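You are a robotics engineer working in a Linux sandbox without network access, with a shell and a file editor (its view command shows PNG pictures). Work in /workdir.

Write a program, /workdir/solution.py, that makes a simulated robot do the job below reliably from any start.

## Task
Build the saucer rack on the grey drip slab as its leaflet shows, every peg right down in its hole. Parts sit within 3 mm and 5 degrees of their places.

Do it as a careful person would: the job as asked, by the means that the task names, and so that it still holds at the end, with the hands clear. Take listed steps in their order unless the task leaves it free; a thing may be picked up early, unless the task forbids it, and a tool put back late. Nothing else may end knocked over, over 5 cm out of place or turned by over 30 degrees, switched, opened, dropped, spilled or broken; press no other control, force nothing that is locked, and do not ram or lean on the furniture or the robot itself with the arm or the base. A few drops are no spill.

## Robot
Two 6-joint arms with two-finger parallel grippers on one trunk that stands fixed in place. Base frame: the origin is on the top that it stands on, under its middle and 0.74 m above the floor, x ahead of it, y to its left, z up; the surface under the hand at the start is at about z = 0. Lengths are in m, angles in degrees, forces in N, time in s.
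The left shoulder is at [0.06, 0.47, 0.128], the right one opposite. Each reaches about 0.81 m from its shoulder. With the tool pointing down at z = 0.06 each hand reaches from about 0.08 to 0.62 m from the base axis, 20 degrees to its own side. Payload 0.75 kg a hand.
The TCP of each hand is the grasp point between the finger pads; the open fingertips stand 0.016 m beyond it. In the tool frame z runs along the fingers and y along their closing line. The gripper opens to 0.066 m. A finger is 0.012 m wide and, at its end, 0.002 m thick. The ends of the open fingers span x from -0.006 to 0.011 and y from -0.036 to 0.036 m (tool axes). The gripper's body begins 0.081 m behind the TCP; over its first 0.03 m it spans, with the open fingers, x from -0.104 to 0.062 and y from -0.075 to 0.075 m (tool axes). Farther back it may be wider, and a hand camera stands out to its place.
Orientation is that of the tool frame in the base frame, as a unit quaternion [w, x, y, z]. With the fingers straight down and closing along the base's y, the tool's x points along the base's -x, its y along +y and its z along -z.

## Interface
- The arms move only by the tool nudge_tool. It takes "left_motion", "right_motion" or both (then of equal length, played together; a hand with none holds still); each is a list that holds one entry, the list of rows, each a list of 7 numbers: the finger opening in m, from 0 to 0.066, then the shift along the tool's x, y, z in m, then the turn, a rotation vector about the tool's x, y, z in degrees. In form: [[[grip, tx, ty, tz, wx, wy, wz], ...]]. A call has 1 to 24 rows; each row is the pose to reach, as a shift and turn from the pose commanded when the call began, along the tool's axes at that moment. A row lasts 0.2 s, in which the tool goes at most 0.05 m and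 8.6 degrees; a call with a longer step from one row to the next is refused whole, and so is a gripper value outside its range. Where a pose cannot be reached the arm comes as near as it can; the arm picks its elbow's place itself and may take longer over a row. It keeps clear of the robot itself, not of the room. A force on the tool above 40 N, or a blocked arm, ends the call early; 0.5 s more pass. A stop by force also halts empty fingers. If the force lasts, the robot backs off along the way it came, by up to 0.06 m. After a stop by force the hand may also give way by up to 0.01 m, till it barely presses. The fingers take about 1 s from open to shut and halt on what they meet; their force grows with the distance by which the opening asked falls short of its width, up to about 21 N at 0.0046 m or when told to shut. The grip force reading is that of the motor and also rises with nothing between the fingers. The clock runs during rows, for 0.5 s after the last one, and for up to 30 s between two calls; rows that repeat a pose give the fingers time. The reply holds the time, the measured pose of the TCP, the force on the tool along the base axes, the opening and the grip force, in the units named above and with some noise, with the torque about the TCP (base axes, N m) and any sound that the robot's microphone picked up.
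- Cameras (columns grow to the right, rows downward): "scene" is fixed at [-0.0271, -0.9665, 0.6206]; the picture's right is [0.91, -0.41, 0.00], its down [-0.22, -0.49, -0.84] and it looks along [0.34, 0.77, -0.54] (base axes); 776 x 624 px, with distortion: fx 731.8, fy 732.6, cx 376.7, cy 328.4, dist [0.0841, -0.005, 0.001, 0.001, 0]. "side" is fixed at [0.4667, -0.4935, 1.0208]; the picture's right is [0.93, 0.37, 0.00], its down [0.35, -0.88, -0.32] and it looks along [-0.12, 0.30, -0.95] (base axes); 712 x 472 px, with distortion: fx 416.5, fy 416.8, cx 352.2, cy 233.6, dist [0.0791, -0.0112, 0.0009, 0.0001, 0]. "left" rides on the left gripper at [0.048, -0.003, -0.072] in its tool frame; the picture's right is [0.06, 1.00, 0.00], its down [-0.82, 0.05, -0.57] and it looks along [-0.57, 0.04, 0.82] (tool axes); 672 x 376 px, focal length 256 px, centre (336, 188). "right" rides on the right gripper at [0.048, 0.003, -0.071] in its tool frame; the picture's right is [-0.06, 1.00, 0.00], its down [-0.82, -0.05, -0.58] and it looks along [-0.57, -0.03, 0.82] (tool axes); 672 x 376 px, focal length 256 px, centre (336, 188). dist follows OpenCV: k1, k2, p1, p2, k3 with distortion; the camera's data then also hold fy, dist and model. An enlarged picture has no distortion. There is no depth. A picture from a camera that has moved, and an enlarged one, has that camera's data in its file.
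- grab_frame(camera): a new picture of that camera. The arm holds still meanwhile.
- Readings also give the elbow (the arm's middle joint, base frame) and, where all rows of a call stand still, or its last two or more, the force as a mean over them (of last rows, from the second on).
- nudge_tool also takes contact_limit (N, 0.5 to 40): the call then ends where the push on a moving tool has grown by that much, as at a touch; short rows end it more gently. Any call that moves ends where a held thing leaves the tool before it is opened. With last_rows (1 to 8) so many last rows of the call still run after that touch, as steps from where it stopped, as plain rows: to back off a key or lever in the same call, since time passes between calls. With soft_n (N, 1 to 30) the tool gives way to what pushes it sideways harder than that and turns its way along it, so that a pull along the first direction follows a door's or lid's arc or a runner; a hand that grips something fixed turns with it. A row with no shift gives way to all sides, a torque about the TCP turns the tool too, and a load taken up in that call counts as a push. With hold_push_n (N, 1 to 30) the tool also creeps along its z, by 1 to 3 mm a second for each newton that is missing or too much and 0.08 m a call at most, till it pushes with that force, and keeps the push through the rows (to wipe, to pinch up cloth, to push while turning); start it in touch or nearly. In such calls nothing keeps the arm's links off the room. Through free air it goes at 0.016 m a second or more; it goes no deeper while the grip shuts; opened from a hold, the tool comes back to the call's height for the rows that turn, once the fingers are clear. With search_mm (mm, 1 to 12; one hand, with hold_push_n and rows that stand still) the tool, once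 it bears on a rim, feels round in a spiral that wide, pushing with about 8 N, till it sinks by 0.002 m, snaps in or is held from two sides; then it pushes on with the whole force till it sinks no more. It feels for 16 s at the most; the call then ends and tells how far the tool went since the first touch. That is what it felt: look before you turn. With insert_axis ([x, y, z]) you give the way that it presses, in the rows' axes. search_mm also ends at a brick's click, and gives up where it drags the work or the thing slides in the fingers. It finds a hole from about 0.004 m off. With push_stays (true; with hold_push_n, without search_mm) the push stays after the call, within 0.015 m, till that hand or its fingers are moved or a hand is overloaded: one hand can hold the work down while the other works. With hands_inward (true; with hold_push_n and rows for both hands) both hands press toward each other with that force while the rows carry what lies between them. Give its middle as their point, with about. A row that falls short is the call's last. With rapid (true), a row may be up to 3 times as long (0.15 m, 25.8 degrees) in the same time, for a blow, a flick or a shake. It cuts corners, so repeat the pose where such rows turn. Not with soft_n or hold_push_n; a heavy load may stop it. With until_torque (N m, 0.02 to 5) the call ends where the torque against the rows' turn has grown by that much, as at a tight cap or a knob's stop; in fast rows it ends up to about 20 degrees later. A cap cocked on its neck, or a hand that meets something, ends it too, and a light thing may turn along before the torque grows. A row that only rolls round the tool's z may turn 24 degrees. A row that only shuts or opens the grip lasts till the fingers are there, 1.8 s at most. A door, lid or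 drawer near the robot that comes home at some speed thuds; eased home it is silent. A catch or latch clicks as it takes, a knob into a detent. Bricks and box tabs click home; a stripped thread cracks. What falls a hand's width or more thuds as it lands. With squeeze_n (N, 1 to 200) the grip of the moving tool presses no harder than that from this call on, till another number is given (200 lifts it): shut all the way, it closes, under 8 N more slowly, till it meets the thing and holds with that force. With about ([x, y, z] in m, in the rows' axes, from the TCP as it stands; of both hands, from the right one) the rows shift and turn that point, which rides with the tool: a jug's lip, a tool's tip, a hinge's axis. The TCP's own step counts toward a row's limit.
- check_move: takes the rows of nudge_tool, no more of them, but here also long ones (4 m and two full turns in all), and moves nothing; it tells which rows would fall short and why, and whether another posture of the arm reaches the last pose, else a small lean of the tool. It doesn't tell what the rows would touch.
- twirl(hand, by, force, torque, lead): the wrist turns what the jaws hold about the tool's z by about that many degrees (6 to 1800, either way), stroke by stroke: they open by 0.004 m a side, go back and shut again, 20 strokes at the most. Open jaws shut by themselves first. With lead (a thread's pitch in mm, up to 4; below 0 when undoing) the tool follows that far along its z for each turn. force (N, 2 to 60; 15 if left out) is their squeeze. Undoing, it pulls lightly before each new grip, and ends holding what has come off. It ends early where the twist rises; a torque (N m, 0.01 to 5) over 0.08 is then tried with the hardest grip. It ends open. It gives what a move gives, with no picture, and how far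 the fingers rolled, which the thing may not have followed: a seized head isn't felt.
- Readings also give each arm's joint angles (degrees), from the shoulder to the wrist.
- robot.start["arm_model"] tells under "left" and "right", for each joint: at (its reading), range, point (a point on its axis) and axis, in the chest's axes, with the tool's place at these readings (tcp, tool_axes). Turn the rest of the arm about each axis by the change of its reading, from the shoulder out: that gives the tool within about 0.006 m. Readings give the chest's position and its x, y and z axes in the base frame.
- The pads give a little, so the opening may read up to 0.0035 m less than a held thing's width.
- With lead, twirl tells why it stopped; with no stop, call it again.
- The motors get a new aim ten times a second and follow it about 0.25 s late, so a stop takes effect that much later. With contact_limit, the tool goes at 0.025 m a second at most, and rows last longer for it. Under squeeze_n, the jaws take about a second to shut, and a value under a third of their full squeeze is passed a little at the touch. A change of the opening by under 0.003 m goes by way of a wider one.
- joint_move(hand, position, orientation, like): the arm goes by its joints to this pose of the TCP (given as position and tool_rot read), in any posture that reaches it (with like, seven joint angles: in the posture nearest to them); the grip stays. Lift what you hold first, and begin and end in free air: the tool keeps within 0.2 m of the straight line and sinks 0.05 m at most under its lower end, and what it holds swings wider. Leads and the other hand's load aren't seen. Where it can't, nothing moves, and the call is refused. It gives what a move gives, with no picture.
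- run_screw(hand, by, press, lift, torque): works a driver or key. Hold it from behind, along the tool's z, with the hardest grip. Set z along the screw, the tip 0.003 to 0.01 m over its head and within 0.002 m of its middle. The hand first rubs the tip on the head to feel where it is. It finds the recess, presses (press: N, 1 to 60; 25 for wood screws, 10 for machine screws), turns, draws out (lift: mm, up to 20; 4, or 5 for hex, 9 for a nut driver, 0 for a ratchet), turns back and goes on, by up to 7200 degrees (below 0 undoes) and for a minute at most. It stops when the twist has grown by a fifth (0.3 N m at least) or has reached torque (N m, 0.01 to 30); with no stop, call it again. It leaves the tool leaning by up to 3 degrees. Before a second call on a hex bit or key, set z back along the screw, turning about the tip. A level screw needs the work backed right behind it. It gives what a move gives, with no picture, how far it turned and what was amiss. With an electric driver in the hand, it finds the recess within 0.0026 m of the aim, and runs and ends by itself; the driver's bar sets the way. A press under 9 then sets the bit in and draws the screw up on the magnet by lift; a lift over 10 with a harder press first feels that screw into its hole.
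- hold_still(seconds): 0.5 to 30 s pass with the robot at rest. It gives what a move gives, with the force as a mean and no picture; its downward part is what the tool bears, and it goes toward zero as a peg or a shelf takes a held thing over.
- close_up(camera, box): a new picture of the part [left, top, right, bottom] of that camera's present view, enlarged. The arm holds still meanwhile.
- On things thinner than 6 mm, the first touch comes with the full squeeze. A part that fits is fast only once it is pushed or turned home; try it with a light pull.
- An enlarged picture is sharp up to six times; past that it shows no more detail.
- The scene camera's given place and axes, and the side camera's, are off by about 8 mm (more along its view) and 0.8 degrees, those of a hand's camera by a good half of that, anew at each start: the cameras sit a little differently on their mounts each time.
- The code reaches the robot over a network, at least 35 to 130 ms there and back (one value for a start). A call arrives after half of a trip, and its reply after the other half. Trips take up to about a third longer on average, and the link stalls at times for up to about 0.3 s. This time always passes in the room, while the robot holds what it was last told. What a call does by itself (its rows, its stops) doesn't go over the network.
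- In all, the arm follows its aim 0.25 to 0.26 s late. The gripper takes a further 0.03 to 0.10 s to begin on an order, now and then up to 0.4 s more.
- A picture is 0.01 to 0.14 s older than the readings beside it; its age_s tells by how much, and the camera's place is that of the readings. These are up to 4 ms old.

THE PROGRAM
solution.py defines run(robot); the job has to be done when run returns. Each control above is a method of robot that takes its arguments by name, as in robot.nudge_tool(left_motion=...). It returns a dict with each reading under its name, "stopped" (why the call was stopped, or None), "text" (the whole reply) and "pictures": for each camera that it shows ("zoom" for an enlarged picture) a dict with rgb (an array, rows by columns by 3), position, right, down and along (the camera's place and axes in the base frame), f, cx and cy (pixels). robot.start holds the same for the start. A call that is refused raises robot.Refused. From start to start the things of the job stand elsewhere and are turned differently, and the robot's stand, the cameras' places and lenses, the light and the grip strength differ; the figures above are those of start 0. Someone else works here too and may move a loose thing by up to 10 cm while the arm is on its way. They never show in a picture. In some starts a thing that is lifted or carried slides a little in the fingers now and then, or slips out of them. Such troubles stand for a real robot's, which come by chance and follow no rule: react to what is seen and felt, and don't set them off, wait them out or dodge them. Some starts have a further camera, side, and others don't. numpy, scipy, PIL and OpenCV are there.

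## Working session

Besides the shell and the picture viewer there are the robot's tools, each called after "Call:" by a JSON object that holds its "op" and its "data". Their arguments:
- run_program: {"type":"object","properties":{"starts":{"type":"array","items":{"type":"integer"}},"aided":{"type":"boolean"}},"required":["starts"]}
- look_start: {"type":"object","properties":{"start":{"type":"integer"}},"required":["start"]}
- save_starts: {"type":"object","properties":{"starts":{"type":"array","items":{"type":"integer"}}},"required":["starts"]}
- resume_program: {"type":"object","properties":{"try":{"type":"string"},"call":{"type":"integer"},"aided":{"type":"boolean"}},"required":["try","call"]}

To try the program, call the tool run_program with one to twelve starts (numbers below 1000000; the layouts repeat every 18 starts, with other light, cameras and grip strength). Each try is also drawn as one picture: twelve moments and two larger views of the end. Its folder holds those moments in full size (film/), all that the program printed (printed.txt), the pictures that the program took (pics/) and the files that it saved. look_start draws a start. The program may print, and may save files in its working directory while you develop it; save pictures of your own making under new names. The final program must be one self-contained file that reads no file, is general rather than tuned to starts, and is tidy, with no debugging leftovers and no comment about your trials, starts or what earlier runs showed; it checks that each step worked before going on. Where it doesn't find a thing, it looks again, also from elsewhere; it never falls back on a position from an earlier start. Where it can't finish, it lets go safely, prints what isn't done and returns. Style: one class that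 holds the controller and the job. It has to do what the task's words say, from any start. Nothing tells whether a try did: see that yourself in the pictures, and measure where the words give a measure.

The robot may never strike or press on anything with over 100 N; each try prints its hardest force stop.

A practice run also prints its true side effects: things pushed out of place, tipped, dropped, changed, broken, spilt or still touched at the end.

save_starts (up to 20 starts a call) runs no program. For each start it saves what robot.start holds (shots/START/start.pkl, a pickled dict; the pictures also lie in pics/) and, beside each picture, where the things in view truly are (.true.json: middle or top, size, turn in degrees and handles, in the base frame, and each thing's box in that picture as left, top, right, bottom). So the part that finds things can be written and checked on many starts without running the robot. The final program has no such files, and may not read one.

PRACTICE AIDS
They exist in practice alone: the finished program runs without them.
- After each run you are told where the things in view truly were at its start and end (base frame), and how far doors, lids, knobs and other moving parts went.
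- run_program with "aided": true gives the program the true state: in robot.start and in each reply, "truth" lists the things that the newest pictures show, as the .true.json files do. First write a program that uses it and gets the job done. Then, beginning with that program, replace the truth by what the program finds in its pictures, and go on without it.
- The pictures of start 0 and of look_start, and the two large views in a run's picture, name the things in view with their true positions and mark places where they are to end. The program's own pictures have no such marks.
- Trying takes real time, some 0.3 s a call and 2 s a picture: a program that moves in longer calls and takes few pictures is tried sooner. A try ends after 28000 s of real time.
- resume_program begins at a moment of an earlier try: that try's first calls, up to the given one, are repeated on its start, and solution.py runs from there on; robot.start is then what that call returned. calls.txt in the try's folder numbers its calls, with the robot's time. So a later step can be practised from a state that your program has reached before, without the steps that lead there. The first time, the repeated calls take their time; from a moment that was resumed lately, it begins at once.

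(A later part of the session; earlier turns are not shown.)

```bash
cd /workdir && cat src/c_see.py src/d_find.py
```

```text
    # ------------------------------------------------------------ seeing

    def calibrate_camera(self, arm):
        """Finds the camera's true place on the hand from the outlines of the open fingers."""
        picture = self.call("grab_frame", camera=arm.name)["pictures"][arm.name]
        arm.white = table_white(picture["rgb"])
        mount, share = fit_mount(make_view(picture, arm.white), arm.given_mount, arm.gap)
        if share > 0.5:
            arm.camera = self.new_frame(arm, mount, spread(0.25, 0.2))

    def take_view(self, arm, box=None):
        """A picture of the hand camera, or an enlarged part of it, with the arm's state at that time."""
        if box is None:
            picture = self.call("grab_frame", camera=arm.name)["pictures"][arm.name]
        else:
            picture = self.call("close_up", camera=arm.name, box=box)["pictures"]["zoom"]
        view = make_view(picture, arm.white)
        view.arm, view.joints = arm, arm.joints
        view.covered = silhouette(view, [apply(inverse(arm.camera.local), finger_points(hull, arm.gap, side))
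                                         for hull in FINGER_HULLS for side in (-1, 1)])
        view.hidden = view.covered
        return view

    def camera_of(self, view):
        return self.tool_at(view.arm, view.joints) @ view.arm.camera.local

    def edge_samples(self, view, part):
        """The samples of a part's edges that this view should show, in the part's frame."""
        camera = self.camera_of(view)
        seen = inverse(camera) @ self.where(part)
        eye = inverse(seen)[:3, 3]
        distance = np.linalg.norm(eye - np.clip(eye, *bounds(part.kind)))
        points, tangents, outward, kinds = outline(part.kind, eye, max(5 * distance / view.focal, 0.5 * MM))
        if part is view.arm.held:
            kinds = in_shadow(apply(part.local, points), kinds)
        local = apply(seen, points)
        pixels, normals = edge_normals(view, local, tangents @ seen[:3, :3].T, outward @ seen[:3, :3].T)
        keep = (local[:, 2] > 20 * MM) & in_sight(view, pixels, view.covered)
        columns = [column[keep] for column in (points, tangents, outward, kinds)]
        if not keep.any():
            return columns
        depth, kinds = local[keep, 2:], kinds[keep]
        beside = [np.c_[(pixels + d * normals - view.centre)[keep] / view.focal, np.ones(keep.sum())] * depth
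                  for d in (-2.5, 4)]
        clear = np.ones(keep.sum(), bool)
        for other in [part] + [other for other in self.parts if other is not part]:
            back = inverse(self.where(other)) @ camera
            inner, outer = (entry(other.kind, back[:3, 3], rays @ back[:3, :3].T) for rays in beside)
            if other is part:
                clear &= np.isinf(outer) | (kinds == HOLE)
            elif SHAPES[other.kind].edge == WOOD:
                clear &= np.minimum(inner, outer) > np.where((kinds == HOLE) | (kinds == SHADED), 0.985, 1e3)
            else:
                clear &= inner > 0.985
        return [column[clear] for column in columns]

    def measure(self, view, part, samples, doubt):
        """Matches a part's edges with the picture. doubt is the covariance of its pose as seen.

        Returns the information and its pull on that pose, in the part's axes, and which samples match.
        """
        points, tangents, outward, kinds = samples
        seen = inverse(self.camera_of(view)) @ self.where(part)
        local = apply(seen, points)
        pixels, normals = edge_normals(view, local, tangents @ seen[:3, :3].T, outward @ seen[:3, :3].T)
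        slopes = pixel_slopes(view, local, normals) @ seen[:3, :3]
        slopes = np.c_[slopes, np.cross(points, slopes)]
        floor = np.maximum(2.0, EDGE_WIDTH[kinds] * view.focal / local[:, 2])
        reach = np.clip(3 * np.sqrt(np.abs(((slopes @ doubt) * slopes).sum(1))), floor, 12 * floor)
        offsets, strength = find_edges(view, pixels, normals, kinds, reach)
        offsets = offsets - EDGE_BIAS[kinds]
        weights = strength / (1 + (3 * offsets / reach) ** 2) / (0.25 * floor) ** 2
        slopes = np.c_[slopes, np.ones(len(slopes))]
        information, pull = (slopes.T * weights) @ slopes, (slopes.T * weights) @ offsets
        error = MODEL_ERROR * (1 if SHAPES[part.kind].edge == WOOD else 3)
        softening = np.linalg.inv(np.eye(7) + information * error ** 2)
        matched = (strength > 0) & (np.abs(offsets) < 0.75 * floor)
        return (softening @ information)[:6, :6], (softening @ pull)[:6], matched

    def evidence(self, view, samples, doubt, least):
        """The information in a view about the whole state, and its pull on it.

        doubt sets how far edges are looked for. A part counts if the least share of its edges match.
        """
        information, pull = np.zeros(doubt.shape), np.zeros(len(doubt))
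        camera = self.twists(view.arm.camera)
        for part, own in zip(self.parts, samples):
            if len(own[0]) >= 6:
                slopes = adjoint(inverse(self.where(part))) @ (self.twists(part) - camera)
                weight, tug, matched = self.measure(view, part, own, slopes @ doubt @ slopes.T)
                if matched.mean() >= least:
                    information += slopes.T @ weight @ slopes
                    pull += slopes.T @ tug
        return information, pull

    def absorb(self, views):
        """Updates the whole estimate from one arm's views. Of several, each has a play of its own."""
        arm = views[0].arm
        present, play, size = arm.joints, arm.slot, len(self.covariance)
        self.set_joints(arm, views[0].joints)
        total, posterior = np.zeros(size), self.covariance
        for round_, share in enumerate((1.0, 0.7, 0.4, 0.2, 0.1, 0.0, 0.0)):
            if round_ % 2 == 0:
                samples = [[self.edge_samples(view, part) for part in self.parts] for view in views]
            information, pull = np.zeros((size, size)), np.zeros(size)
            for view, own in zip(views, samples):
                arm.joints, arm.link = view.joints, forward(arm, view.joints + arm.offsets)[0]
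                weight, tug = self.evidence(view, own, posterior + share ** 2 * self.covariance,
                                            0.3 * (round_ > 3))
                if len(views) > 1:
                    lost = weight[:, play] @ np.linalg.inv(np.diag(ARM_PLAY ** -2) + weight[play, play])
                    weight, tug = weight - lost @ weight[play], tug - lost @ tug[play]
                information, pull = information + weight, pull + tug
            posterior = np.linalg.solve(np.eye(size) + self.covariance @ information, self.covariance)
            step = posterior @ (pull + information @ total) - total
            self.amend(step)
            total += step
        self.covariance = (posterior + posterior.T) / 2
        self.set_joints(arm, present)

    def agreement(self, views, part, unseen=1.0):
        """The share of a part's edges that the views show where expected; unseen if it is out of sight.

        The holes of a part that is not in the hand's shadow must show too, though they are fainter.
        """
        matched, holes = [], []
        for view in views:
            samples = self.edge_samples(view, part)
            if len(samples[0]) >= 6:
                matched += list(self.measure(view, part, samples, np.zeros((6, 6)))[2])
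                holes += list((samples[3] == HOLE) & (part is not view.arm.held))
        matched, holes = np.array(matched, bool), np.array(holes, bool)
        groups = [(~holes, 1.0), (holes, 1.5)]
        return min((scale * matched[group].mean() for group, scale in groups if group.sum() >= 15), default=unseen)

    def look(self, arm, box=None):
        view = self.take_view(arm, box)
        self.absorb([view])
        return view

    def refit(self, view, local, deviation):
        """Fits the held part anew from a pose, and keeps the result if it agrees better with the view."""
        part = view.arm.held
        agreed, before = self.agreement([view], part), (part.local, self.covariance.copy())
        part.local = local
        self.loosen(part, deviation, pose(PAD))
        self.absorb([view])
        if self.agreement([view], part) < agreed + 0.05:
            part.local, self.covariance = before

    def check_load(self, arm):
        """Measures how the held part sits in the fingers now."""
        part = arm.held
        self.loosen(part, CREEP, pose(PAD))
        view = self.look(arm)
        if self.agreement([view], part) < 0.7:
            self.refit(view, part.local, BENT)
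        sunk = self.where(part)[2, 3] < bounds("holder")[1][2] + 2 * MM
        self.hide_known([view], (WOOD, TEAL) if sunk else (WOOD,))
        for most_pivot in (14, 60):
            local, gain = find_slip(view, arm.camera.local, part.kind, part.local, most_pivot)
            if gain > 5:
                self.refit(view, local, SLIPPED)
            if self.agreement([view], part) > 0.5:
                break
        if self.agreement([view], part) < 0.3:
            raise RuntimeError(f"the {part.kind} cannot be made out in the fingers")
        if "peg" in part.kind:
            corners = apply(inverse(arm.camera.local) @ part.local, block(*bounds(part.kind)))
            pixels = np.clip(project(view, corners), 6, view.size - 6)
            self.look(arm, [int(value) for value in (*(pixels.min(0) - 6), *(pixels.max(0) + 6))])
    # ------------------------------------------------------------ finding the parts

    def hide_known(self, views, colours=(WOOD,)):
        """Marks the pixels of each view that the fingers or known parts of these colours account for."""
        for view in views:
            back = inverse(self.camera_of(view))
            bodies = [apply(back @ self.where(part), piece.points) for part in self.parts
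                      if SHAPES[part.kind].edge in colours and part is not view.arm.held
                      for piece in part_solids(part.kind)]
            view.hidden = view.covered | silhouette(view, [body for body in bodies if body[:, 2].min() > 0.02])

    def colour_share(self, views, points, colour, least=0.05):
        """For each point, the share of the views with it in sight that show this colour there."""
        shown, seen = np.zeros(points.shape[:-1]), np.zeros(points.shape[:-1])
        for view in views:
            camera = self.camera_of(view)
            local, rays = apply(inverse(camera), points), points - camera[:3, 3]
            pixels = project(view, local)
            steep = -rays[..., 2] / np.linalg.norm(rays, axis=-1)
            weight = (in_sight(view, pixels, view.hidden) & (local[..., 2] > 0.03)) * np.clip(4 * steep - 2, 0, 1)
            if colour not in view.masks:
                view.masks[colour] = np.float32(colour_mask(view, colour))
            shown += weight * sample(view.masks[colour], pixels)
            seen += weight
        return shown / np.maximum(seen, least)

    def off_cards(self, points):
        """Which points lie clear of the leaflets."""
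        free = np.ones(points.shape[:-1], bool)
        for card in self.cards:
            free &= ((points + (0.01, 0, 0)) @ card.planes[:, :3].T + card.planes[:, 3]).max(-1) > 0
        return free

    def find_slab(self, view):
        """Adds the slab and its seats if a view shows it, turned so that its pins are in their places."""
        self.hide_known([view])
        score, place = best_footprint(self.colour_share([view], CELLS + SLAB_TOP * UP, SLATE), "slab")
        patch = np.mgrid[-12:13, -12:13, 19:20].reshape(3, -1).T
        pins = np.array([patch + (x, y, 0) for x, y, *_ in SHAPES["pins"].rods]) * MM
        choices = [place, place @ flat(0, 0, 0, np.pi)]
        wood = [self.colour_share([view], apply(choice, pins), WOOD).mean() for choice in choices]
        if score > 0.6 and max(wood) > max(0.02, 2 * min(wood)):
            self.slab = self.new_part("slab", None, choices[np.argmax(wood)], ON_TABLE * (8, 8, 1, 1, 1, 3))
            self.new_part("pins", self.slab, np.eye(4), np.zeros(6))
            self.seats = [new_seat(kind, self.slab, local, HANDLING[kind].depth,
                                   place[:3, 1] if "peg" in kind else None) for kind, local in leaflet_steps()]
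            self.absorb([view])

    def find_flat(self, views, kind):
        """Adds a part of this kind that rests flat on the table, if the views show one."""
        if "peg" not in kind:
            shares = []
            for height in (2 * MM, min(bounds(kind)[1][2] - 2 * MM, 30 * MM)):
                points = CELLS + height * UP
                share = self.colour_share(views, points, SHAPES[kind].edge)
                if kind == "holder":
                    share += 0.5 * self.colour_share(views, points, WOOD)
                shares.append(share * self.off_cards(points))
            score, place = best_footprint(np.minimum(*shares), kind)
            if score > 0.3:
                self.new_part(kind, None, place, ON_TABLE)

    def holder_seats(self, kind):
        return [new_seat(kind, holder, flat(*hole), 16) for holder in self.known("holder")
                for hole in HOLDER_HOLES if "peg" in kind]

    def find_seated(self, views, kind):
        """Adds a part of this kind that sits in the holder or in the rack, if the views show one."""
        best = (0.6, None)
        for seat in self.holder_seats(kind) + self.seats:
            if seat.kind == kind and not self.taken(seat):
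                core = apply(self.place_of(seat), np.linspace(*HANDLING[kind].core, 12) * MM)
                share = self.colour_share(views, core[None], WOOD, least=1).mean()
                guess = Record(kind=kind, parent=seat.parent, link=np.eye(4), local=seat.local)
                if share > 0.6:
                    best = max(best, (share * self.agreement(views, guess, 0) + 0.3, seat), key=itemgetter(0))
        if best[1]:
            self.new_part(kind, best[1].parent, best[1].local, SEATED)

    def try_pose(self, views, kind, place):
        """Fits a part to the views from a rough pose: how well it agrees then, and its pose."""
        guess = Record(kind=kind, parent=None, link=np.eye(4), local=place)
        for size in (8, 8, 6, 4, 3, 2, 1, 0.5, 0.5):
            doubt = adjoint(pose(np.mean(bounds(kind), 0))) * spread(size, size)
            information, pull = np.linalg.inv(doubt @ doubt.T), np.zeros(6)
            for view in views:
                samples = self.edge_samples(view, guess)
                if len(samples[0]) >= 6:
                    weight, tug, _ = self.measure(view, guess, samples, doubt @ doubt.T)
                    information, pull = information + weight, pull + tug
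            guess.local = guess.local @ from_step(np.linalg.solve(information, pull))
        return self.agreement(views, guess, 0), guess.local

    def can_lie(self, kind, place):
        """Whether a part in this pose would be above the table and inside nothing that is known."""
        body = joined([(np.eye(4), part_solids(kind))])
        middle = apply(place, np.mean(bounds(kind), 0))
        return apply(place, body.points)[:, 2].min() > -3 * MM and nearest(self.room(), middle[None]) > MM

    def find_fallen(self, views, kind):
        """Adds a part of this kind in any pose, where the views agree on wood that nothing explains."""
        if kind != "holder":
            voxels = np.array([CELLS[::2, ::2] + height * UP for height in np.arange(4, 132, 2 * CELL / MM) * MM])
            stray = [(self.colour_share(views, layer, WOOD, least=2) > 0.75) & self.off_cards(layer)
                     for layer in voxels]
            labels = ndimage.label(ndimage.binary_dilation(stray, iterations=2))[0] * np.array(stray)
            sizes = np.bincount(labels.ravel())[1:]
            fits = [self.try_pose(views, kind, place) for label in np.argsort(-sizes)[:6] if sizes[label] > 15
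                    for place in poses_along(voxels[labels == label + 1], kind)]
            score, place = max((fit for fit in fits if self.can_lie(kind, fit[1])), key=itemgetter(0),
                               default=(0, None))
            if score > 0.55:
                self.new_part(kind, None, place, spread(1.5, 1.5))

    def find_cards(self, views):
        """Measures the leaflets that lean behind the parts, so that the hand keeps clear of them."""
        features = []
        for view in views:
            grey = np.clip(200 * view.channels[..., 2], 0, 255).astype(np.uint8)
            keys, codes = cv2.SIFT_create(contrastThreshold=0.02).detectAndCompute(grey, np.uint8(~view.covered))
            if len(keys) > 2:
                camera = self.camera_of(view)
                rays = np.c_[(cv2.KeyPoint_convert(keys) - 0.25 - view.centre) / view.focal, np.ones(len(keys))]
                rays = rays / np.linalg.norm(rays, axis=1, keepdims=True) @ camera[:3, :3].T
                features.append(Record(codes=codes, rays=rays, eye=camera[:3, 3]))
        points = np.concatenate([np.zeros((0, 3)), *(triangulate(*pair) for pair in combinations(features, 2))])
        points = points[(points[:, 0] > 0.45) & (points[:, 0] < 0.8) & (points[:, 2] > 0.022)]
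        points = points[np.argsort(points[:, 1])]
        groups = np.split(points, 1 + np.flatnonzero(np.diff(points[:, 1]) > 0.06))
        cards = [leaning_card(group) for group in groups if len(group) >= 12]
        self.cards = [solid(corners) for corners in cards if corners is not None]

    def review(self, views):
        """Updates the estimate from the views and forgets the parts that they do not bear out."""
        self.absorb(views)
        for part in self.parts:
            if part.kind in COUNTS and self.agreement(views, part) < 0.4:
                self.forget(part)

    def recognise(self, views):
        """Adds the parts that the views show and that the estimate lacks."""
        for view in views:
            if self.slab is None:
                self.find_slab(view)
        if self.slab is None:
            return
        self.review(views)
        if not self.cards:
            self.find_cards(views)
        for finder in (self.find_flat, self.find_seated, self.find_fallen):
            before = self.missing()
            for kind in before:
                self.hide_known(views)
                finder(views, kind)
            if self.missing() != before:
                self.review(views)
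        self.hide_known(views)
        self.bare = np.maximum(self.bare, self.colour_share(views, CELLS, BARE) > 0.5)

    def view_from(self, arm, spots):
        """Views from those of the spots that the hand has room for."""
        views = []
        for x, y, z, yaw, pitch in spots:
            joints = self.leaning_into_reach(arm, pose((x, y, z), pointing_down(yaw * DEG, pitch * DEG)))
            if joints is not None and clearance(self.hand_body(arm), self.tool_at(arm, joints), self.room()) > 0.015:
                self.travel(arm, self.tool_at(arm, joints))
                if arm.camera is None:
                    self.calibrate_camera(arm)
                if arm.camera is not None:
                    views.append(self.take_view(arm))
        return views

    def search(self):
        """Looks over the table for all that is missing, and again from elsewhere if need be."""
        self.set_grip(self.right, OPEN)
        views = []
        for spots in SEARCH:
            views += self.view_from(self.right, spots)
            self.recognise(views)
            self.unfound = self.missing()
            if not self.unfound:
                break
        if self.slab is None:
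            raise RuntimeError("the drip slab is nowhere to be seen")

    def align(self, view):
        """Starts an arm's calibration anew, with the wrist turned so that outlines lie on their colours."""
        arm = view.arm
        self.attach(arm.parent, None, pose(arm.shoulder), BASE_ERROR)
        self.covariance[arm.offset_slot] = self.covariance[:, arm.offset_slot] = 0
        self.covariance[arm.offset_slot, arm.offset_slot] = np.diag(JOINT_ERROR ** 2)
        arm.offsets, hand = np.zeros(6), pose(arm.hand * UP)
        wrist = self.tool_at(arm, view.joints) @ inverse(hand)
        turns = Rotation.from_rotvec(np.mgrid[-12:13, -12:13, -12:13].reshape(3, -1).T * DEG).as_matrix()
        scores = np.zeros(len(turns))
        for part in self.parts:
            points, _, outward, kinds = self.edge_samples(view, part)
            mask = cv2.GaussianBlur(np.float32(colour_mask(view, SHAPES[part.kind].edge)), (0, 0), 2)
            for way in (-1, 1) if (kinds != HOLE).any() else ():
                beside = apply(inverse(wrist) @ self.where(part), (points + way * 3 * MM * outward)[kinds != HOLE])
                pixels = project(view, apply(inverse(hand @ arm.camera.local), beside @ turns))
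                scores -= way * sample(mask, pixels).sum(1)
        tool = forward(arm, view.joints)[0] @ inverse(hand) @ pose(rotation=turns[scores.argmax()]) @ hand
        arm.offsets = backward(arm, tool) - view.joints

    def ready_left(self):
        """Calibrates the left arm on the parts that the right one has found."""
        self.set_grip(self.left, OPEN)
        views = self.view_from(self.left, LEFT_VIEWS)
        for view in views:
            self.align(view)
            self.absorb([view])
            self.absorb(views)
            if np.median([self.agreement(views, part, 0) for part in self.parts]) > 0.5:
                return
        raise RuntimeError("the left camera does not make out the parts")
```

```bash
cd /workdir && cat src/e_plan.py src/f_job.py
```

```text
    # ------------------------------------------------------------ planning

    def room(self, without=None):
        """All that the hand must keep clear of, as one body."""
        own = [solid(prism(0.02, 0, 0, 0.35, 0.05))]
        for arm in (self.right, self.left):
            x, y, _ = arm.shoulder
            own += [solid(prism(x, y, 0, 0.35, 0.088, 16))]
        return joined([(np.eye(4), own + self.cards)]
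                      + [(self.where(part), part_solids(part.kind)) for part in self.parts if part is not without])

    def hand_body(self, arm):
        """The hand and what it holds, as one body in the tool's frame."""
        load = [(arm.held.local, part_solids(arm.held.kind))] if arm.held else []
        return joined([(np.eye(4), hand_solids(round(arm.gap / MM))), *load])

    def leaning_into_reach(self, arm, tool):
        """The joints for a tool pose, with the tool leant outwards as little as it takes, or None."""
        outward = tool[:3, 3] - arm.shoulder
        axis = np.cross(outward, UP) / np.linalg.norm(outward[:2])
        for lean in np.arange(0, 40, 2) * DEG:
            joints = self.joints_for(arm, pose(tool[:3, 3], turn(lean * axis) @ tool[:3, :3]))
            if joints is not None:
                return joints
        return None

    def column(self, arm, tool, height):
        """Joint positions from a tool pose straight up to a height, or as far as the arm gets."""
        rise, path = max(height - tool[2, 3], 0), []
        for step in np.linspace(0, rise, 1 + int(np.ceil(rise / 0.015))):
            joints = self.leaning_into_reach(arm, shifted(tool, step * UP))
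            if joints is None:
                break
            path.append(joints)
        return path

    def crossings(self, arm, first, last):
        """Ways between two joint positions: the direct one, then ones drawn in towards the shoulder."""
        count = 2 + int(row_lengths([first, last], lambda joints: forward(arm, joints)[0])[0])
        middle = self.tool_at(arm, (first + last) / 2)
        outward = (middle[:3, 3] - arm.shoulder) * (1, 1, 0)
        detours = [self.leaning_into_reach(arm, shifted(middle, (radius / np.linalg.norm(outward) - 1) * outward
                                                        + 0.03 * UP)) for radius in (0.38, 0.28)]
        share = np.linspace(0, 1, 2 * count)[1:, None]
        for via in [(first + last) / 2, *detours]:
            if via is not None:
                yield first + share * (last - first) + 4 * share * (1 - share) * (via - (first + last) / 2)

    def travel(self, arm, goal):
        """Takes the tool up, across and down to a pose, clear of everything that is known."""
        hand, room, start = self.hand_body(arm), self.room(arm.held), self.where(arm)
        ends = [(tool[:2, 3], min(clearance(hand, tool, room), 3 * MM) - MM) for tool in (start, goal)]
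        if ends[1][1] < -4 * MM:
            raise RuntimeError(f"the {arm.name} hand has no room at its goal")

        def spare(path):
            worst = 0
            for tool in (self.tool_at(arm, joints) for joints in path):
                wanted = min(15 * MM, *(gap + 0.2 * np.linalg.norm(tool[:2, 3] - at) for at, gap in ends))
                worst = min(worst, clearance(hand, tool, room) - wanted)
            return worst

        best = (-6 * MM, None)
        for height in max(start[2, 3], goal[2, 3]) + np.arange(0, 0.2, 0.025):
            up, down = self.column(arm, start, height) or [arm.joints], self.column(arm, goal, height)
            if not down:
                break
            for across in self.crossings(arm, up[-1], down[-1]):
                legs = [leg for leg in (up[1:], list(across), down[-2::-1]) if leg]
                margin = spare(across)
                if margin > best[0]:
                    best = max(best, (min(margin, spare(up[1:] + down[1:])), legs), key=lambda pair: pair[0])
                if best[0] == 0:
                    return self.follow(arm, legs)
        if best[1] is None:
            raise RuntimeError(f"the {arm.name} hand has no clear way")
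        return self.follow(arm, best[1], 0.6)

    def best_turn(self, arm, kind, places, hold, room, facing=None):
        """Of the poses that a part may have, the one that suits a hold best: its cost and that pose.

        The hand needs room there and on its way straight up.
        """
        options = []
        for place in places:
            tool = place @ hold
            joints = self.joints_for(arm, tool) if tool[2, 2] < -0.3 else None
            if joints is not None and self.joints_for(arm, shifted(tool, 0.045 * UP)) is not None:
                aside = 0 if facing is None else abs(tool[:3, 1] @ facing)
                strain = max(0, 40 * DEG - joints[2]) + max(0, 30 * DEG - joints[4])
                failed = sum(np.linalg.norm((tool - other)[:2, 3]) < 0.03 and apart(tool, other)[1] < 20 * DEG
                             for other in self.avoided)
                options.append((0.15 * abs(joints[5]) + aside + 3 * strain + 5 * abs(tool[2, 1]) + failed, place))
        hand, best = joined([(np.eye(4), hand_solids(round(opening(kind) / MM)))]), (np.inf, None)
        for cost, place in sorted(options, key=lambda option: option[0]):
            if cost >= best[0]:
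                break
            tool, gap = above_floor(place @ hold, place, kind), np.inf
            for lift in (0, 0.015, 0.03, 0.045):
                gap = min(gap, clearance(hand, shifted(tool, lift * UP), room)) if gap > MM else gap
            cost += 4 * max(0, 1 - gap / (6 * MM)) ** 2
            if gap > MM and cost < best[0]:
                best = cost, place
        return best

    def place_of(self, seat):
        return self.where(seat.parent) @ seat.local

    def plan(self, arm, part, start, seat):
        """The cheapest way for an arm to take a part from a pose to a seat."""
        starts = [start @ twin for twin in twins(part.kind, with_flips=True)]
        goals = [self.place_of(seat) @ twin for twin in twins(part.kind)]
        room, best = self.room(part), Record(cost=np.inf)
        for cost, hold in holds(part.kind):
            if cost >= best.cost:
                break
            cost += 0.5 * sum(hold is other for other in self.tried)
            pick_cost, place = self.best_turn(arm, part.kind, starts, hold, room)
            if cost + pick_cost < best.cost:
                cost += pick_cost + self.best_turn(arm, part.kind, goals, hold, room, seat.facing)[0]
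                if cost < best.cost:
                    best = Record(cost=cost, arm=arm, part=part, seat=seat, hold=hold,
                                  twin=inverse(start) @ place)
        return best

    def resting_places(self, arm, part):
        """Seats where an arm could put a part down for a while: in the holder, else on bare table."""
        spots = []
        for yaw in np.arange(0, 180, 45) * DEG:
            near = beyond_footprint(part.kind, kernel_offsets(part.kind) @ turn(yaw * UP)[:2, :2]) < 0.012
            bare = cv2.filter2D(self.bare, -1, near / near.sum(), borderType=cv2.BORDER_CONSTANT) > 0.9
            spots += [flat(x, y, 0, yaw) for x, y, _ in CELLS[::15, ::15][bare[::15, ::15]]
                      if 0.1 < x < 0.5 and y > -0.48]
        middle, room = (arm.shoulder + self.right.shoulder) / 2 + (0.25, 0.05, 0), self.room(part)
        spots.sort(key=lambda spot: np.linalg.norm((spot[:3, 3] - middle)[:2]))
        body = joined([(np.eye(4), part_solids(part.kind))])
        free = (spot for spot in spots if clearance(body, shifted(spot, 8 * MM * UP), room) > 10 * MM)
        seats = [seat for seat in self.holder_seats(part.kind) if not self.taken(seat)]
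        seats += [new_seat(part.kind, None, spot, 0) for spot in islice(free, 0, 60, 3)]
        return [seat for seat in seats if all(np.linalg.norm((self.place_of(seat) - tool)[:2, 3]) > 0.03
                                              for tool in self.avoided)]

    def relay(self, part, seat, limit):
        """A move to a resting place from where the right hand can fit a part for less than limit."""
        moves = []
        for arm in (self.right, self.left):
            start, room = self.where(part), self.room(part)
            starts = [start @ twin for twin in twins(part.kind, with_flips=True)]
            if all(cost + self.best_turn(arm, part.kind, starts, hold, room)[0] >= limit
                   for cost, hold in holds(part.kind)):
                continue
            for rest in self.resting_places(arm, part):
                first = self.plan(arm, part, start, rest)
                if first.cost < limit:
                    second = self.plan(self.right, part, self.place_of(rest), seat)
                    moves += [(first.cost + second.cost, first)] * bool(second.cost < limit)
                if len(moves) > 3:
                    break
            if moves:
                return min(moves, key=lambda move: move[0])[1]
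        return None
    # ------------------------------------------------------------ picking and placing

    def settle(self, arm, goal, tolerance, points=((0, 0, 0),)):
        """Goes to a pose and corrects until some points on the tool are sideways within a tolerance."""
        for speed in (0.3, 0.1, 0.1, 0.1):
            self.go_straight(arm, goal, speed)
            miss = apply(self.where(arm), points) - apply(goal, points)
            if np.linalg.norm(miss[:, :2], axis=1).max() < tolerance and np.abs(miss[:, 2]).max() < 1.5 * MM:
                break

    def confirm(self, arm, part):
        """Looks at a part, and forgets it if it is not where it should be."""
        view = self.look(arm)
        for thing in (part.parent, part):
            if thing and thing.kind in COUNTS and self.agreement([view], thing) < 0.35:
                self.forget(thing)
                raise RuntimeError(f"the {thing.kind} is not where it should be")

    def pick(self, arm, part, twin, hold):
        """Grips a part and lifts it clear."""
        def above(height):
            place = self.where(part) @ twin
            return shifted(above_floor(place @ hold, place, part.kind), height * UP)

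        top = apply(self.where(part), block(*bounds(part.kind)))[:, 2].max()
        hover = max(top - apply(above(0), PAD)[2] + 0.03, 0.045)
        for other in self.parts:
            self.loosen(other, DRIFT * (other.kind in COUNTS))
        if arm.grip != opening(part.kind):
            self.set_grip(arm, opening(part.kind))
        self.travel(arm, above(hover))
        self.confirm(arm, part)
        self.go_straight(arm, above(hover - 0.015), 0.3)
        self.confirm(arm, part)
        self.settle(arm, above(0), 1.2 * MM)
        self.set_grip(arm, 0.0)
        if not self.holds_it(arm, part):
            self.forget(part)
            raise RuntimeError(f"the fingers have missed the {part.kind}")
        offset = to_step(pose(-PAD) @ inverse(self.where(arm)) @ self.where(part) @ twin @ hold @ pose(PAD))
        local = pose(PAD) @ from_step(offset * (1, 0, 1, 0, 1, 0)) @ pose(-PAD) @ inverse(hold)
        self.attach(part, arm, local, GRIPPED, pose(PAD))
        arm.held = part
        self.go_straight(arm, shifted(self.where(arm), 0.035 * UP), 0.25)
        self.check_load(arm)

    def mates(self, seat, twin):
        """Where the feet of a part belong, as the parts that are to carry it stand now."""
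        feet = apply(self.place_of(seat) @ twin, feet_of(seat.kind))
        for part in self.parts:
            for socket in apply(self.where(part), np.reshape(SOCKETS.get(part.kind, []), (-1, 3))):
                feet[np.linalg.norm(feet - socket, axis=1) < 4 * MM, :2] = socket[:2]
        return feet

    def misses(self, part, seat, twin):
        """How far each foot of a part is from where it belongs."""
        return apply(self.where(part), feet_of(part.kind)) - self.mates(seat, twin)

    def poised(self, seat, twin, heights, share=0.5):
        """The pose of a part whose feet are at these heights above their mates.

        The point that lies a share of the way from its first foot to its last is centred.
        """
        rotation = (self.place_of(seat) @ twin)[:3, :3]
        targets = self.mates(seat, twin) + np.reshape(heights, (-1, 1)) * UP
        way = targets[-1] - targets[0]
        rotation = turn(np.cross(rotation[:, 0], way) / max(np.linalg.norm(way), MM)) @ rotation
        origins = targets - feet_of(seat.kind) @ rotation.T
        return pose((1 - share) * origins[0] + share * origins[-1], rotation)

    def insert(self, arm, seat, twin, offset):
        """One attempt to bring the held part down onto its seat. Returns whether it got there."""
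        part = arm.held

        def tool(heights, share=0.5):
            place = self.poised(seat, twin, seat.depth + np.multiply(heights, MM), share)
            return shifted(place, offset) @ inverse(part.local)

        def heights_left():
            self.check_load(arm)
            return self.misses(part, seat, twin)[:, 2]

        aside = tool(0)[:3, :2] @ HANDLING[part.kind].aside * (MM, MM, 0)
        self.travel(arm, shifted(tool(35), aside * (seat.parent is self.slab)))
        self.check_load(arm)
        self.go_straight(arm, tool(16), 0.3)
        self.check_load(arm)
        for share, before, after in BAR_ENTRY if part.kind == "bar" else LEVEL_ENTRY:
            self.settle(arm, tool(before, share), 0.6 * MM, apply(part.local, feet_of(part.kind)))
            if seat.depth:
                self.go_straight(arm, tool(after, share), 0.1, free=False)
        if seat.depth and heights_left().mean() > seat.depth - 2.5 * MM:
            return False
        self.go_straight(arm, tool(-seat.depth / MM - 3), 0.2, free=False)
        return heights_left().max() < max(3 * MM, seat.depth / 3)

    def place(self, arm, seat):
        """Sets the held part down on a seat, presses it home, centres it in its play and lets go."""
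        part, goal, stray = arm.held, self.place_of(seat), 0
        for x, y in OFFSETS:
            place = self.best_turn(arm, part.kind, [goal @ twin for twin in twins(part.kind)],
                                   inverse(part.local), self.room(part), seat.facing)[1]
            if place is None:
                raise RuntimeError(f"there is no room to set the {part.kind} down")
            twin, offset = inverse(goal) @ place, np.array([x, y, 0]) * MM - stray / 2
            if self.insert(arm, seat, twin, offset):
                break
            stray = np.clip(self.misses(part, seat, twin).mean(0) - offset, -1.5 * MM, 1.5 * MM) * (1, 1, 0)
            print(f"The {part.kind} has not gone in; trying again.")
            self.go_straight(arm, shifted(self.where(arm), (seat.depth + 0.02) * UP), 0.25)
            self.check_load(arm)
        else:
            raise RuntimeError(f"the {part.kind} does not go into its place")
        self.go_straight(arm, self.place_of(seat) @ twin @ inverse(part.local), 0.1, free=False)
        self.release(arm)
        local = inverse(self.where(seat.parent)) @ self.poised(seat, twin, 0)
        self.attach(part, seat.parent, local, SEATED if seat.depth else spread(1.5, 1.5))
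        self.go_straight(arm, shifted(self.where(arm), 0.045 * UP), 0.4)
        self.confirm(arm, part)

    def rests_in_reach(self, arm, tilt):
        """The resting places that the grip on the held part allows, each with the part's tilted pose."""
        part, room = arm.held, self.room(arm.held)
        for seat in self.resting_places(arm, part):
            places = [self.place_of(seat) @ twin @ tilt for twin in twins(part.kind)]
            place = self.best_turn(arm, part.kind, places, inverse(part.local), room)[1]
            if place is not None:
                yield seat, place

    def lay_down(self, arm):
        """Lowers the held part onto bare table just as it hangs, and leaves it to be found again."""
        part, now = arm.held, self.where(arm.held)
        tilt = pose(rotation=turn(-heading(now) * UP) @ now[:3, :3])
        rests = self.rests_in_reach(arm, shifted(tilt, -lowest_point(tilt, part.kind) * UP))
        place = next((place for seat, place in rests if seat.parent is None), None)
        if place is None:
            raise RuntimeError(f"there is nowhere to put the {part.kind} down")
        tool = above_floor(place @ inverse(part.local), place, part.kind)
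        self.travel(arm, shifted(tool, 0.03 * UP))
        self.go_straight(arm, tool, 0.2, free=False)
        self.release(arm)
        self.forget(part)
        self.go_straight(arm, shifted(self.where(arm), 0.045 * UP), 0.4)

    def put_aside(self, arm):
        """Puts the held part down properly in a resting place, or failing that just as it hangs."""
        for seat, _ in islice(self.rests_in_reach(arm, np.eye(4)), 0, 5, 4):
            with suppress(RuntimeError):
                return self.place(arm, seat)
            self.recover(arm)
            if not arm.held:
                return None
        return self.lay_down(arm)

    def release(self, arm):
        self.set_grip(arm, opening(arm.held.kind))
        arm.held = None

    def recover(self, arm):
        """After a setback: notes a part that has left the fingers, frees the hand and lifts it."""
        self.take_reading(arm, self.call("hold_still", seconds=1.0))
        if arm.held and not self.holds_it(arm, arm.held):
            self.forget(arm.held)
            arm.held = None
        else:
            self.avoided.append(self.where(arm))
        if not (arm.held or arm.grip):
            self.set_grip(arm, min(arm.gap + 0.012, OPEN))
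        way_up = self.column(arm, self.where(arm), min(self.where(arm)[2, 3] + 0.05, 0.2))
        if len(way_up) > 1:
            self.follow(arm, [way_up[1:]], 0.3)

    def park(self, arm):
        """Takes a hand back to its own side, unless it is there."""
        rest = pose((0.3, 0.85 * arm.shoulder[1], 0.27), pointing_down(0))
        if arm.joints[2] < LEAST_BEND + 10 * DEG and self.where(arm)[2, 3] > 0.19:
            self.unfold(arm, rest)
        elif abs(self.where(arm)[1, 3]) < 0.35 or self.where(arm)[2, 3] < 0.2:
            self.travel(arm, rest)

    # ------------------------------------------------------------ the job

    def sits_in(self, part, seat):
        """Whether a part is right down in a seat."""
        for twin in twins(seat.kind, with_flips=True) if part.kind == seat.kind else []:
            offset = inverse(self.place_of(seat)) @ self.where(part) @ twin
            miss = apply(offset, feet_of(part.kind)) - feet_of(part.kind)
            if np.abs(miss[:, :2]).max() < 3 * MM and miss[:, 2].max() < 2 * MM and lean_of(offset) < 5 * DEG:
                return part.parent is None or part.parent is seat.parent
        return False

    def taken(self, seat):
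        """Whether any part has its foot in a seat."""
        return any(np.linalg.norm((self.where(part) - self.place_of(seat))[:3, 3]) < 8 * MM
                   for part in self.parts if part.kind in HANDLING)

    def empty_seats(self):
        return [seat for seat in self.seats if not any(self.sits_in(part, seat) for part in self.parts)]

    def spares(self, kind):
        """The parts of a kind that sit in no seat of the rack and carry nothing."""
        feet = np.concatenate([np.zeros((0, 3))] + [apply(self.where(part), feet_of(part.kind))
                                                    for part in self.parts if part.kind in HANDLING])
        return [part for part in self.known(kind) if not any(self.sits_in(part, seat) for seat in self.seats)
                and all(np.linalg.norm(feet - apply(self.where(part), socket), axis=1).min() > 10 * MM
                        for socket in SOCKETS.get(kind, []))]

    def fill(self, seat):
        """Takes the handiest part to a seat, or first to a place from where that is easier."""
        parts = self.spares(seat.kind)
        moves = [self.plan(self.right, part, self.where(part), seat) for part in parts]
        move = min(moves, key=lambda move: move.cost, default=Record(cost=np.inf))
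        if move.cost > AWKWARD:
            relays = (self.relay(part, seat, move.cost - 1) for part in parts)
            move = next(filter(None, relays), move)
        if move.cost == np.inf:
            raise RuntimeError(f"no {seat.kind} is within reach")
        if move.arm is self.left:
            self.park(self.right)
            self.ready_left()
        self.tried.append(move.hold)
        self.pick(move.arm, move.part, move.twin, move.hold)
        self.place(move.arm, move.seat)
        self.setbacks, self.tried = 0, []

    def inspect(self):
        """Measures the heights in the finished rack anew. Those of the bars show the tall pegs' too."""
        self.set_grip(self.right, OPEN)
        x, y, _ = self.where(self.slab)[:3, 3]
        views = self.view_from(self.right, [(x + dx, y + dy, *rest) for dx, dy, *rest in INSPECTION])
        for part in self.parts:
            if part.kind in HANDLING and part.kind != "tall peg":
                self.loosen(part, spread((0, 0, 1), (0.3, 0.3, 0)))
        self.review(views)

    def advance(self):
        """Takes the next step. Returns whether the rack is finished."""
        for arm in (self.left, self.right):
            if arm.held:
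                self.put_aside(arm)
        self.park(self.left)
        empty = self.empty_seats()
        lacking = self.missing() not in ([], self.unfound) or (empty and not self.spares(empty[0].kind))
        if lacking or self.slab is None or self.setbacks % 3 == 2:
            self.search()
            empty = self.empty_seats()
        if empty:
            self.fill(empty[0])
            return False
        self.inspect()
        return not self.empty_seats()

    def let_go(self, arm):
        """Ends with a hand empty and clear of the rack."""
        with suppress(RuntimeError):
            if arm.held:
                self.put_aside(arm)
        with suppress(RuntimeError):
            if arm.held:
                self.forget(arm.held)
                self.release(arm)
            self.park(arm)

    def run(self):
        for _ in range(MOST_STEPS):
            try:
                if self.setbacks >= MOST_SETBACKS or self.advance():
                    break
            except RuntimeError as setback:
                print(f"Setback: {setback}.")
                self.setbacks += 1
                for arm in (self.left, self.right):
                    with suppress(RuntimeError):
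                        self.recover(arm)
        for arm in (self.left, self.right):
            self.let_go(arm)
        left_out = [seat.kind for seat in self.empty_seats()] if self.seats else ["every part"]
        print("Not in place: " + ", ".join(left_out) + "." if left_out else "The rack is built.")


def run(robot):
    RackBuilder(robot).run()
```

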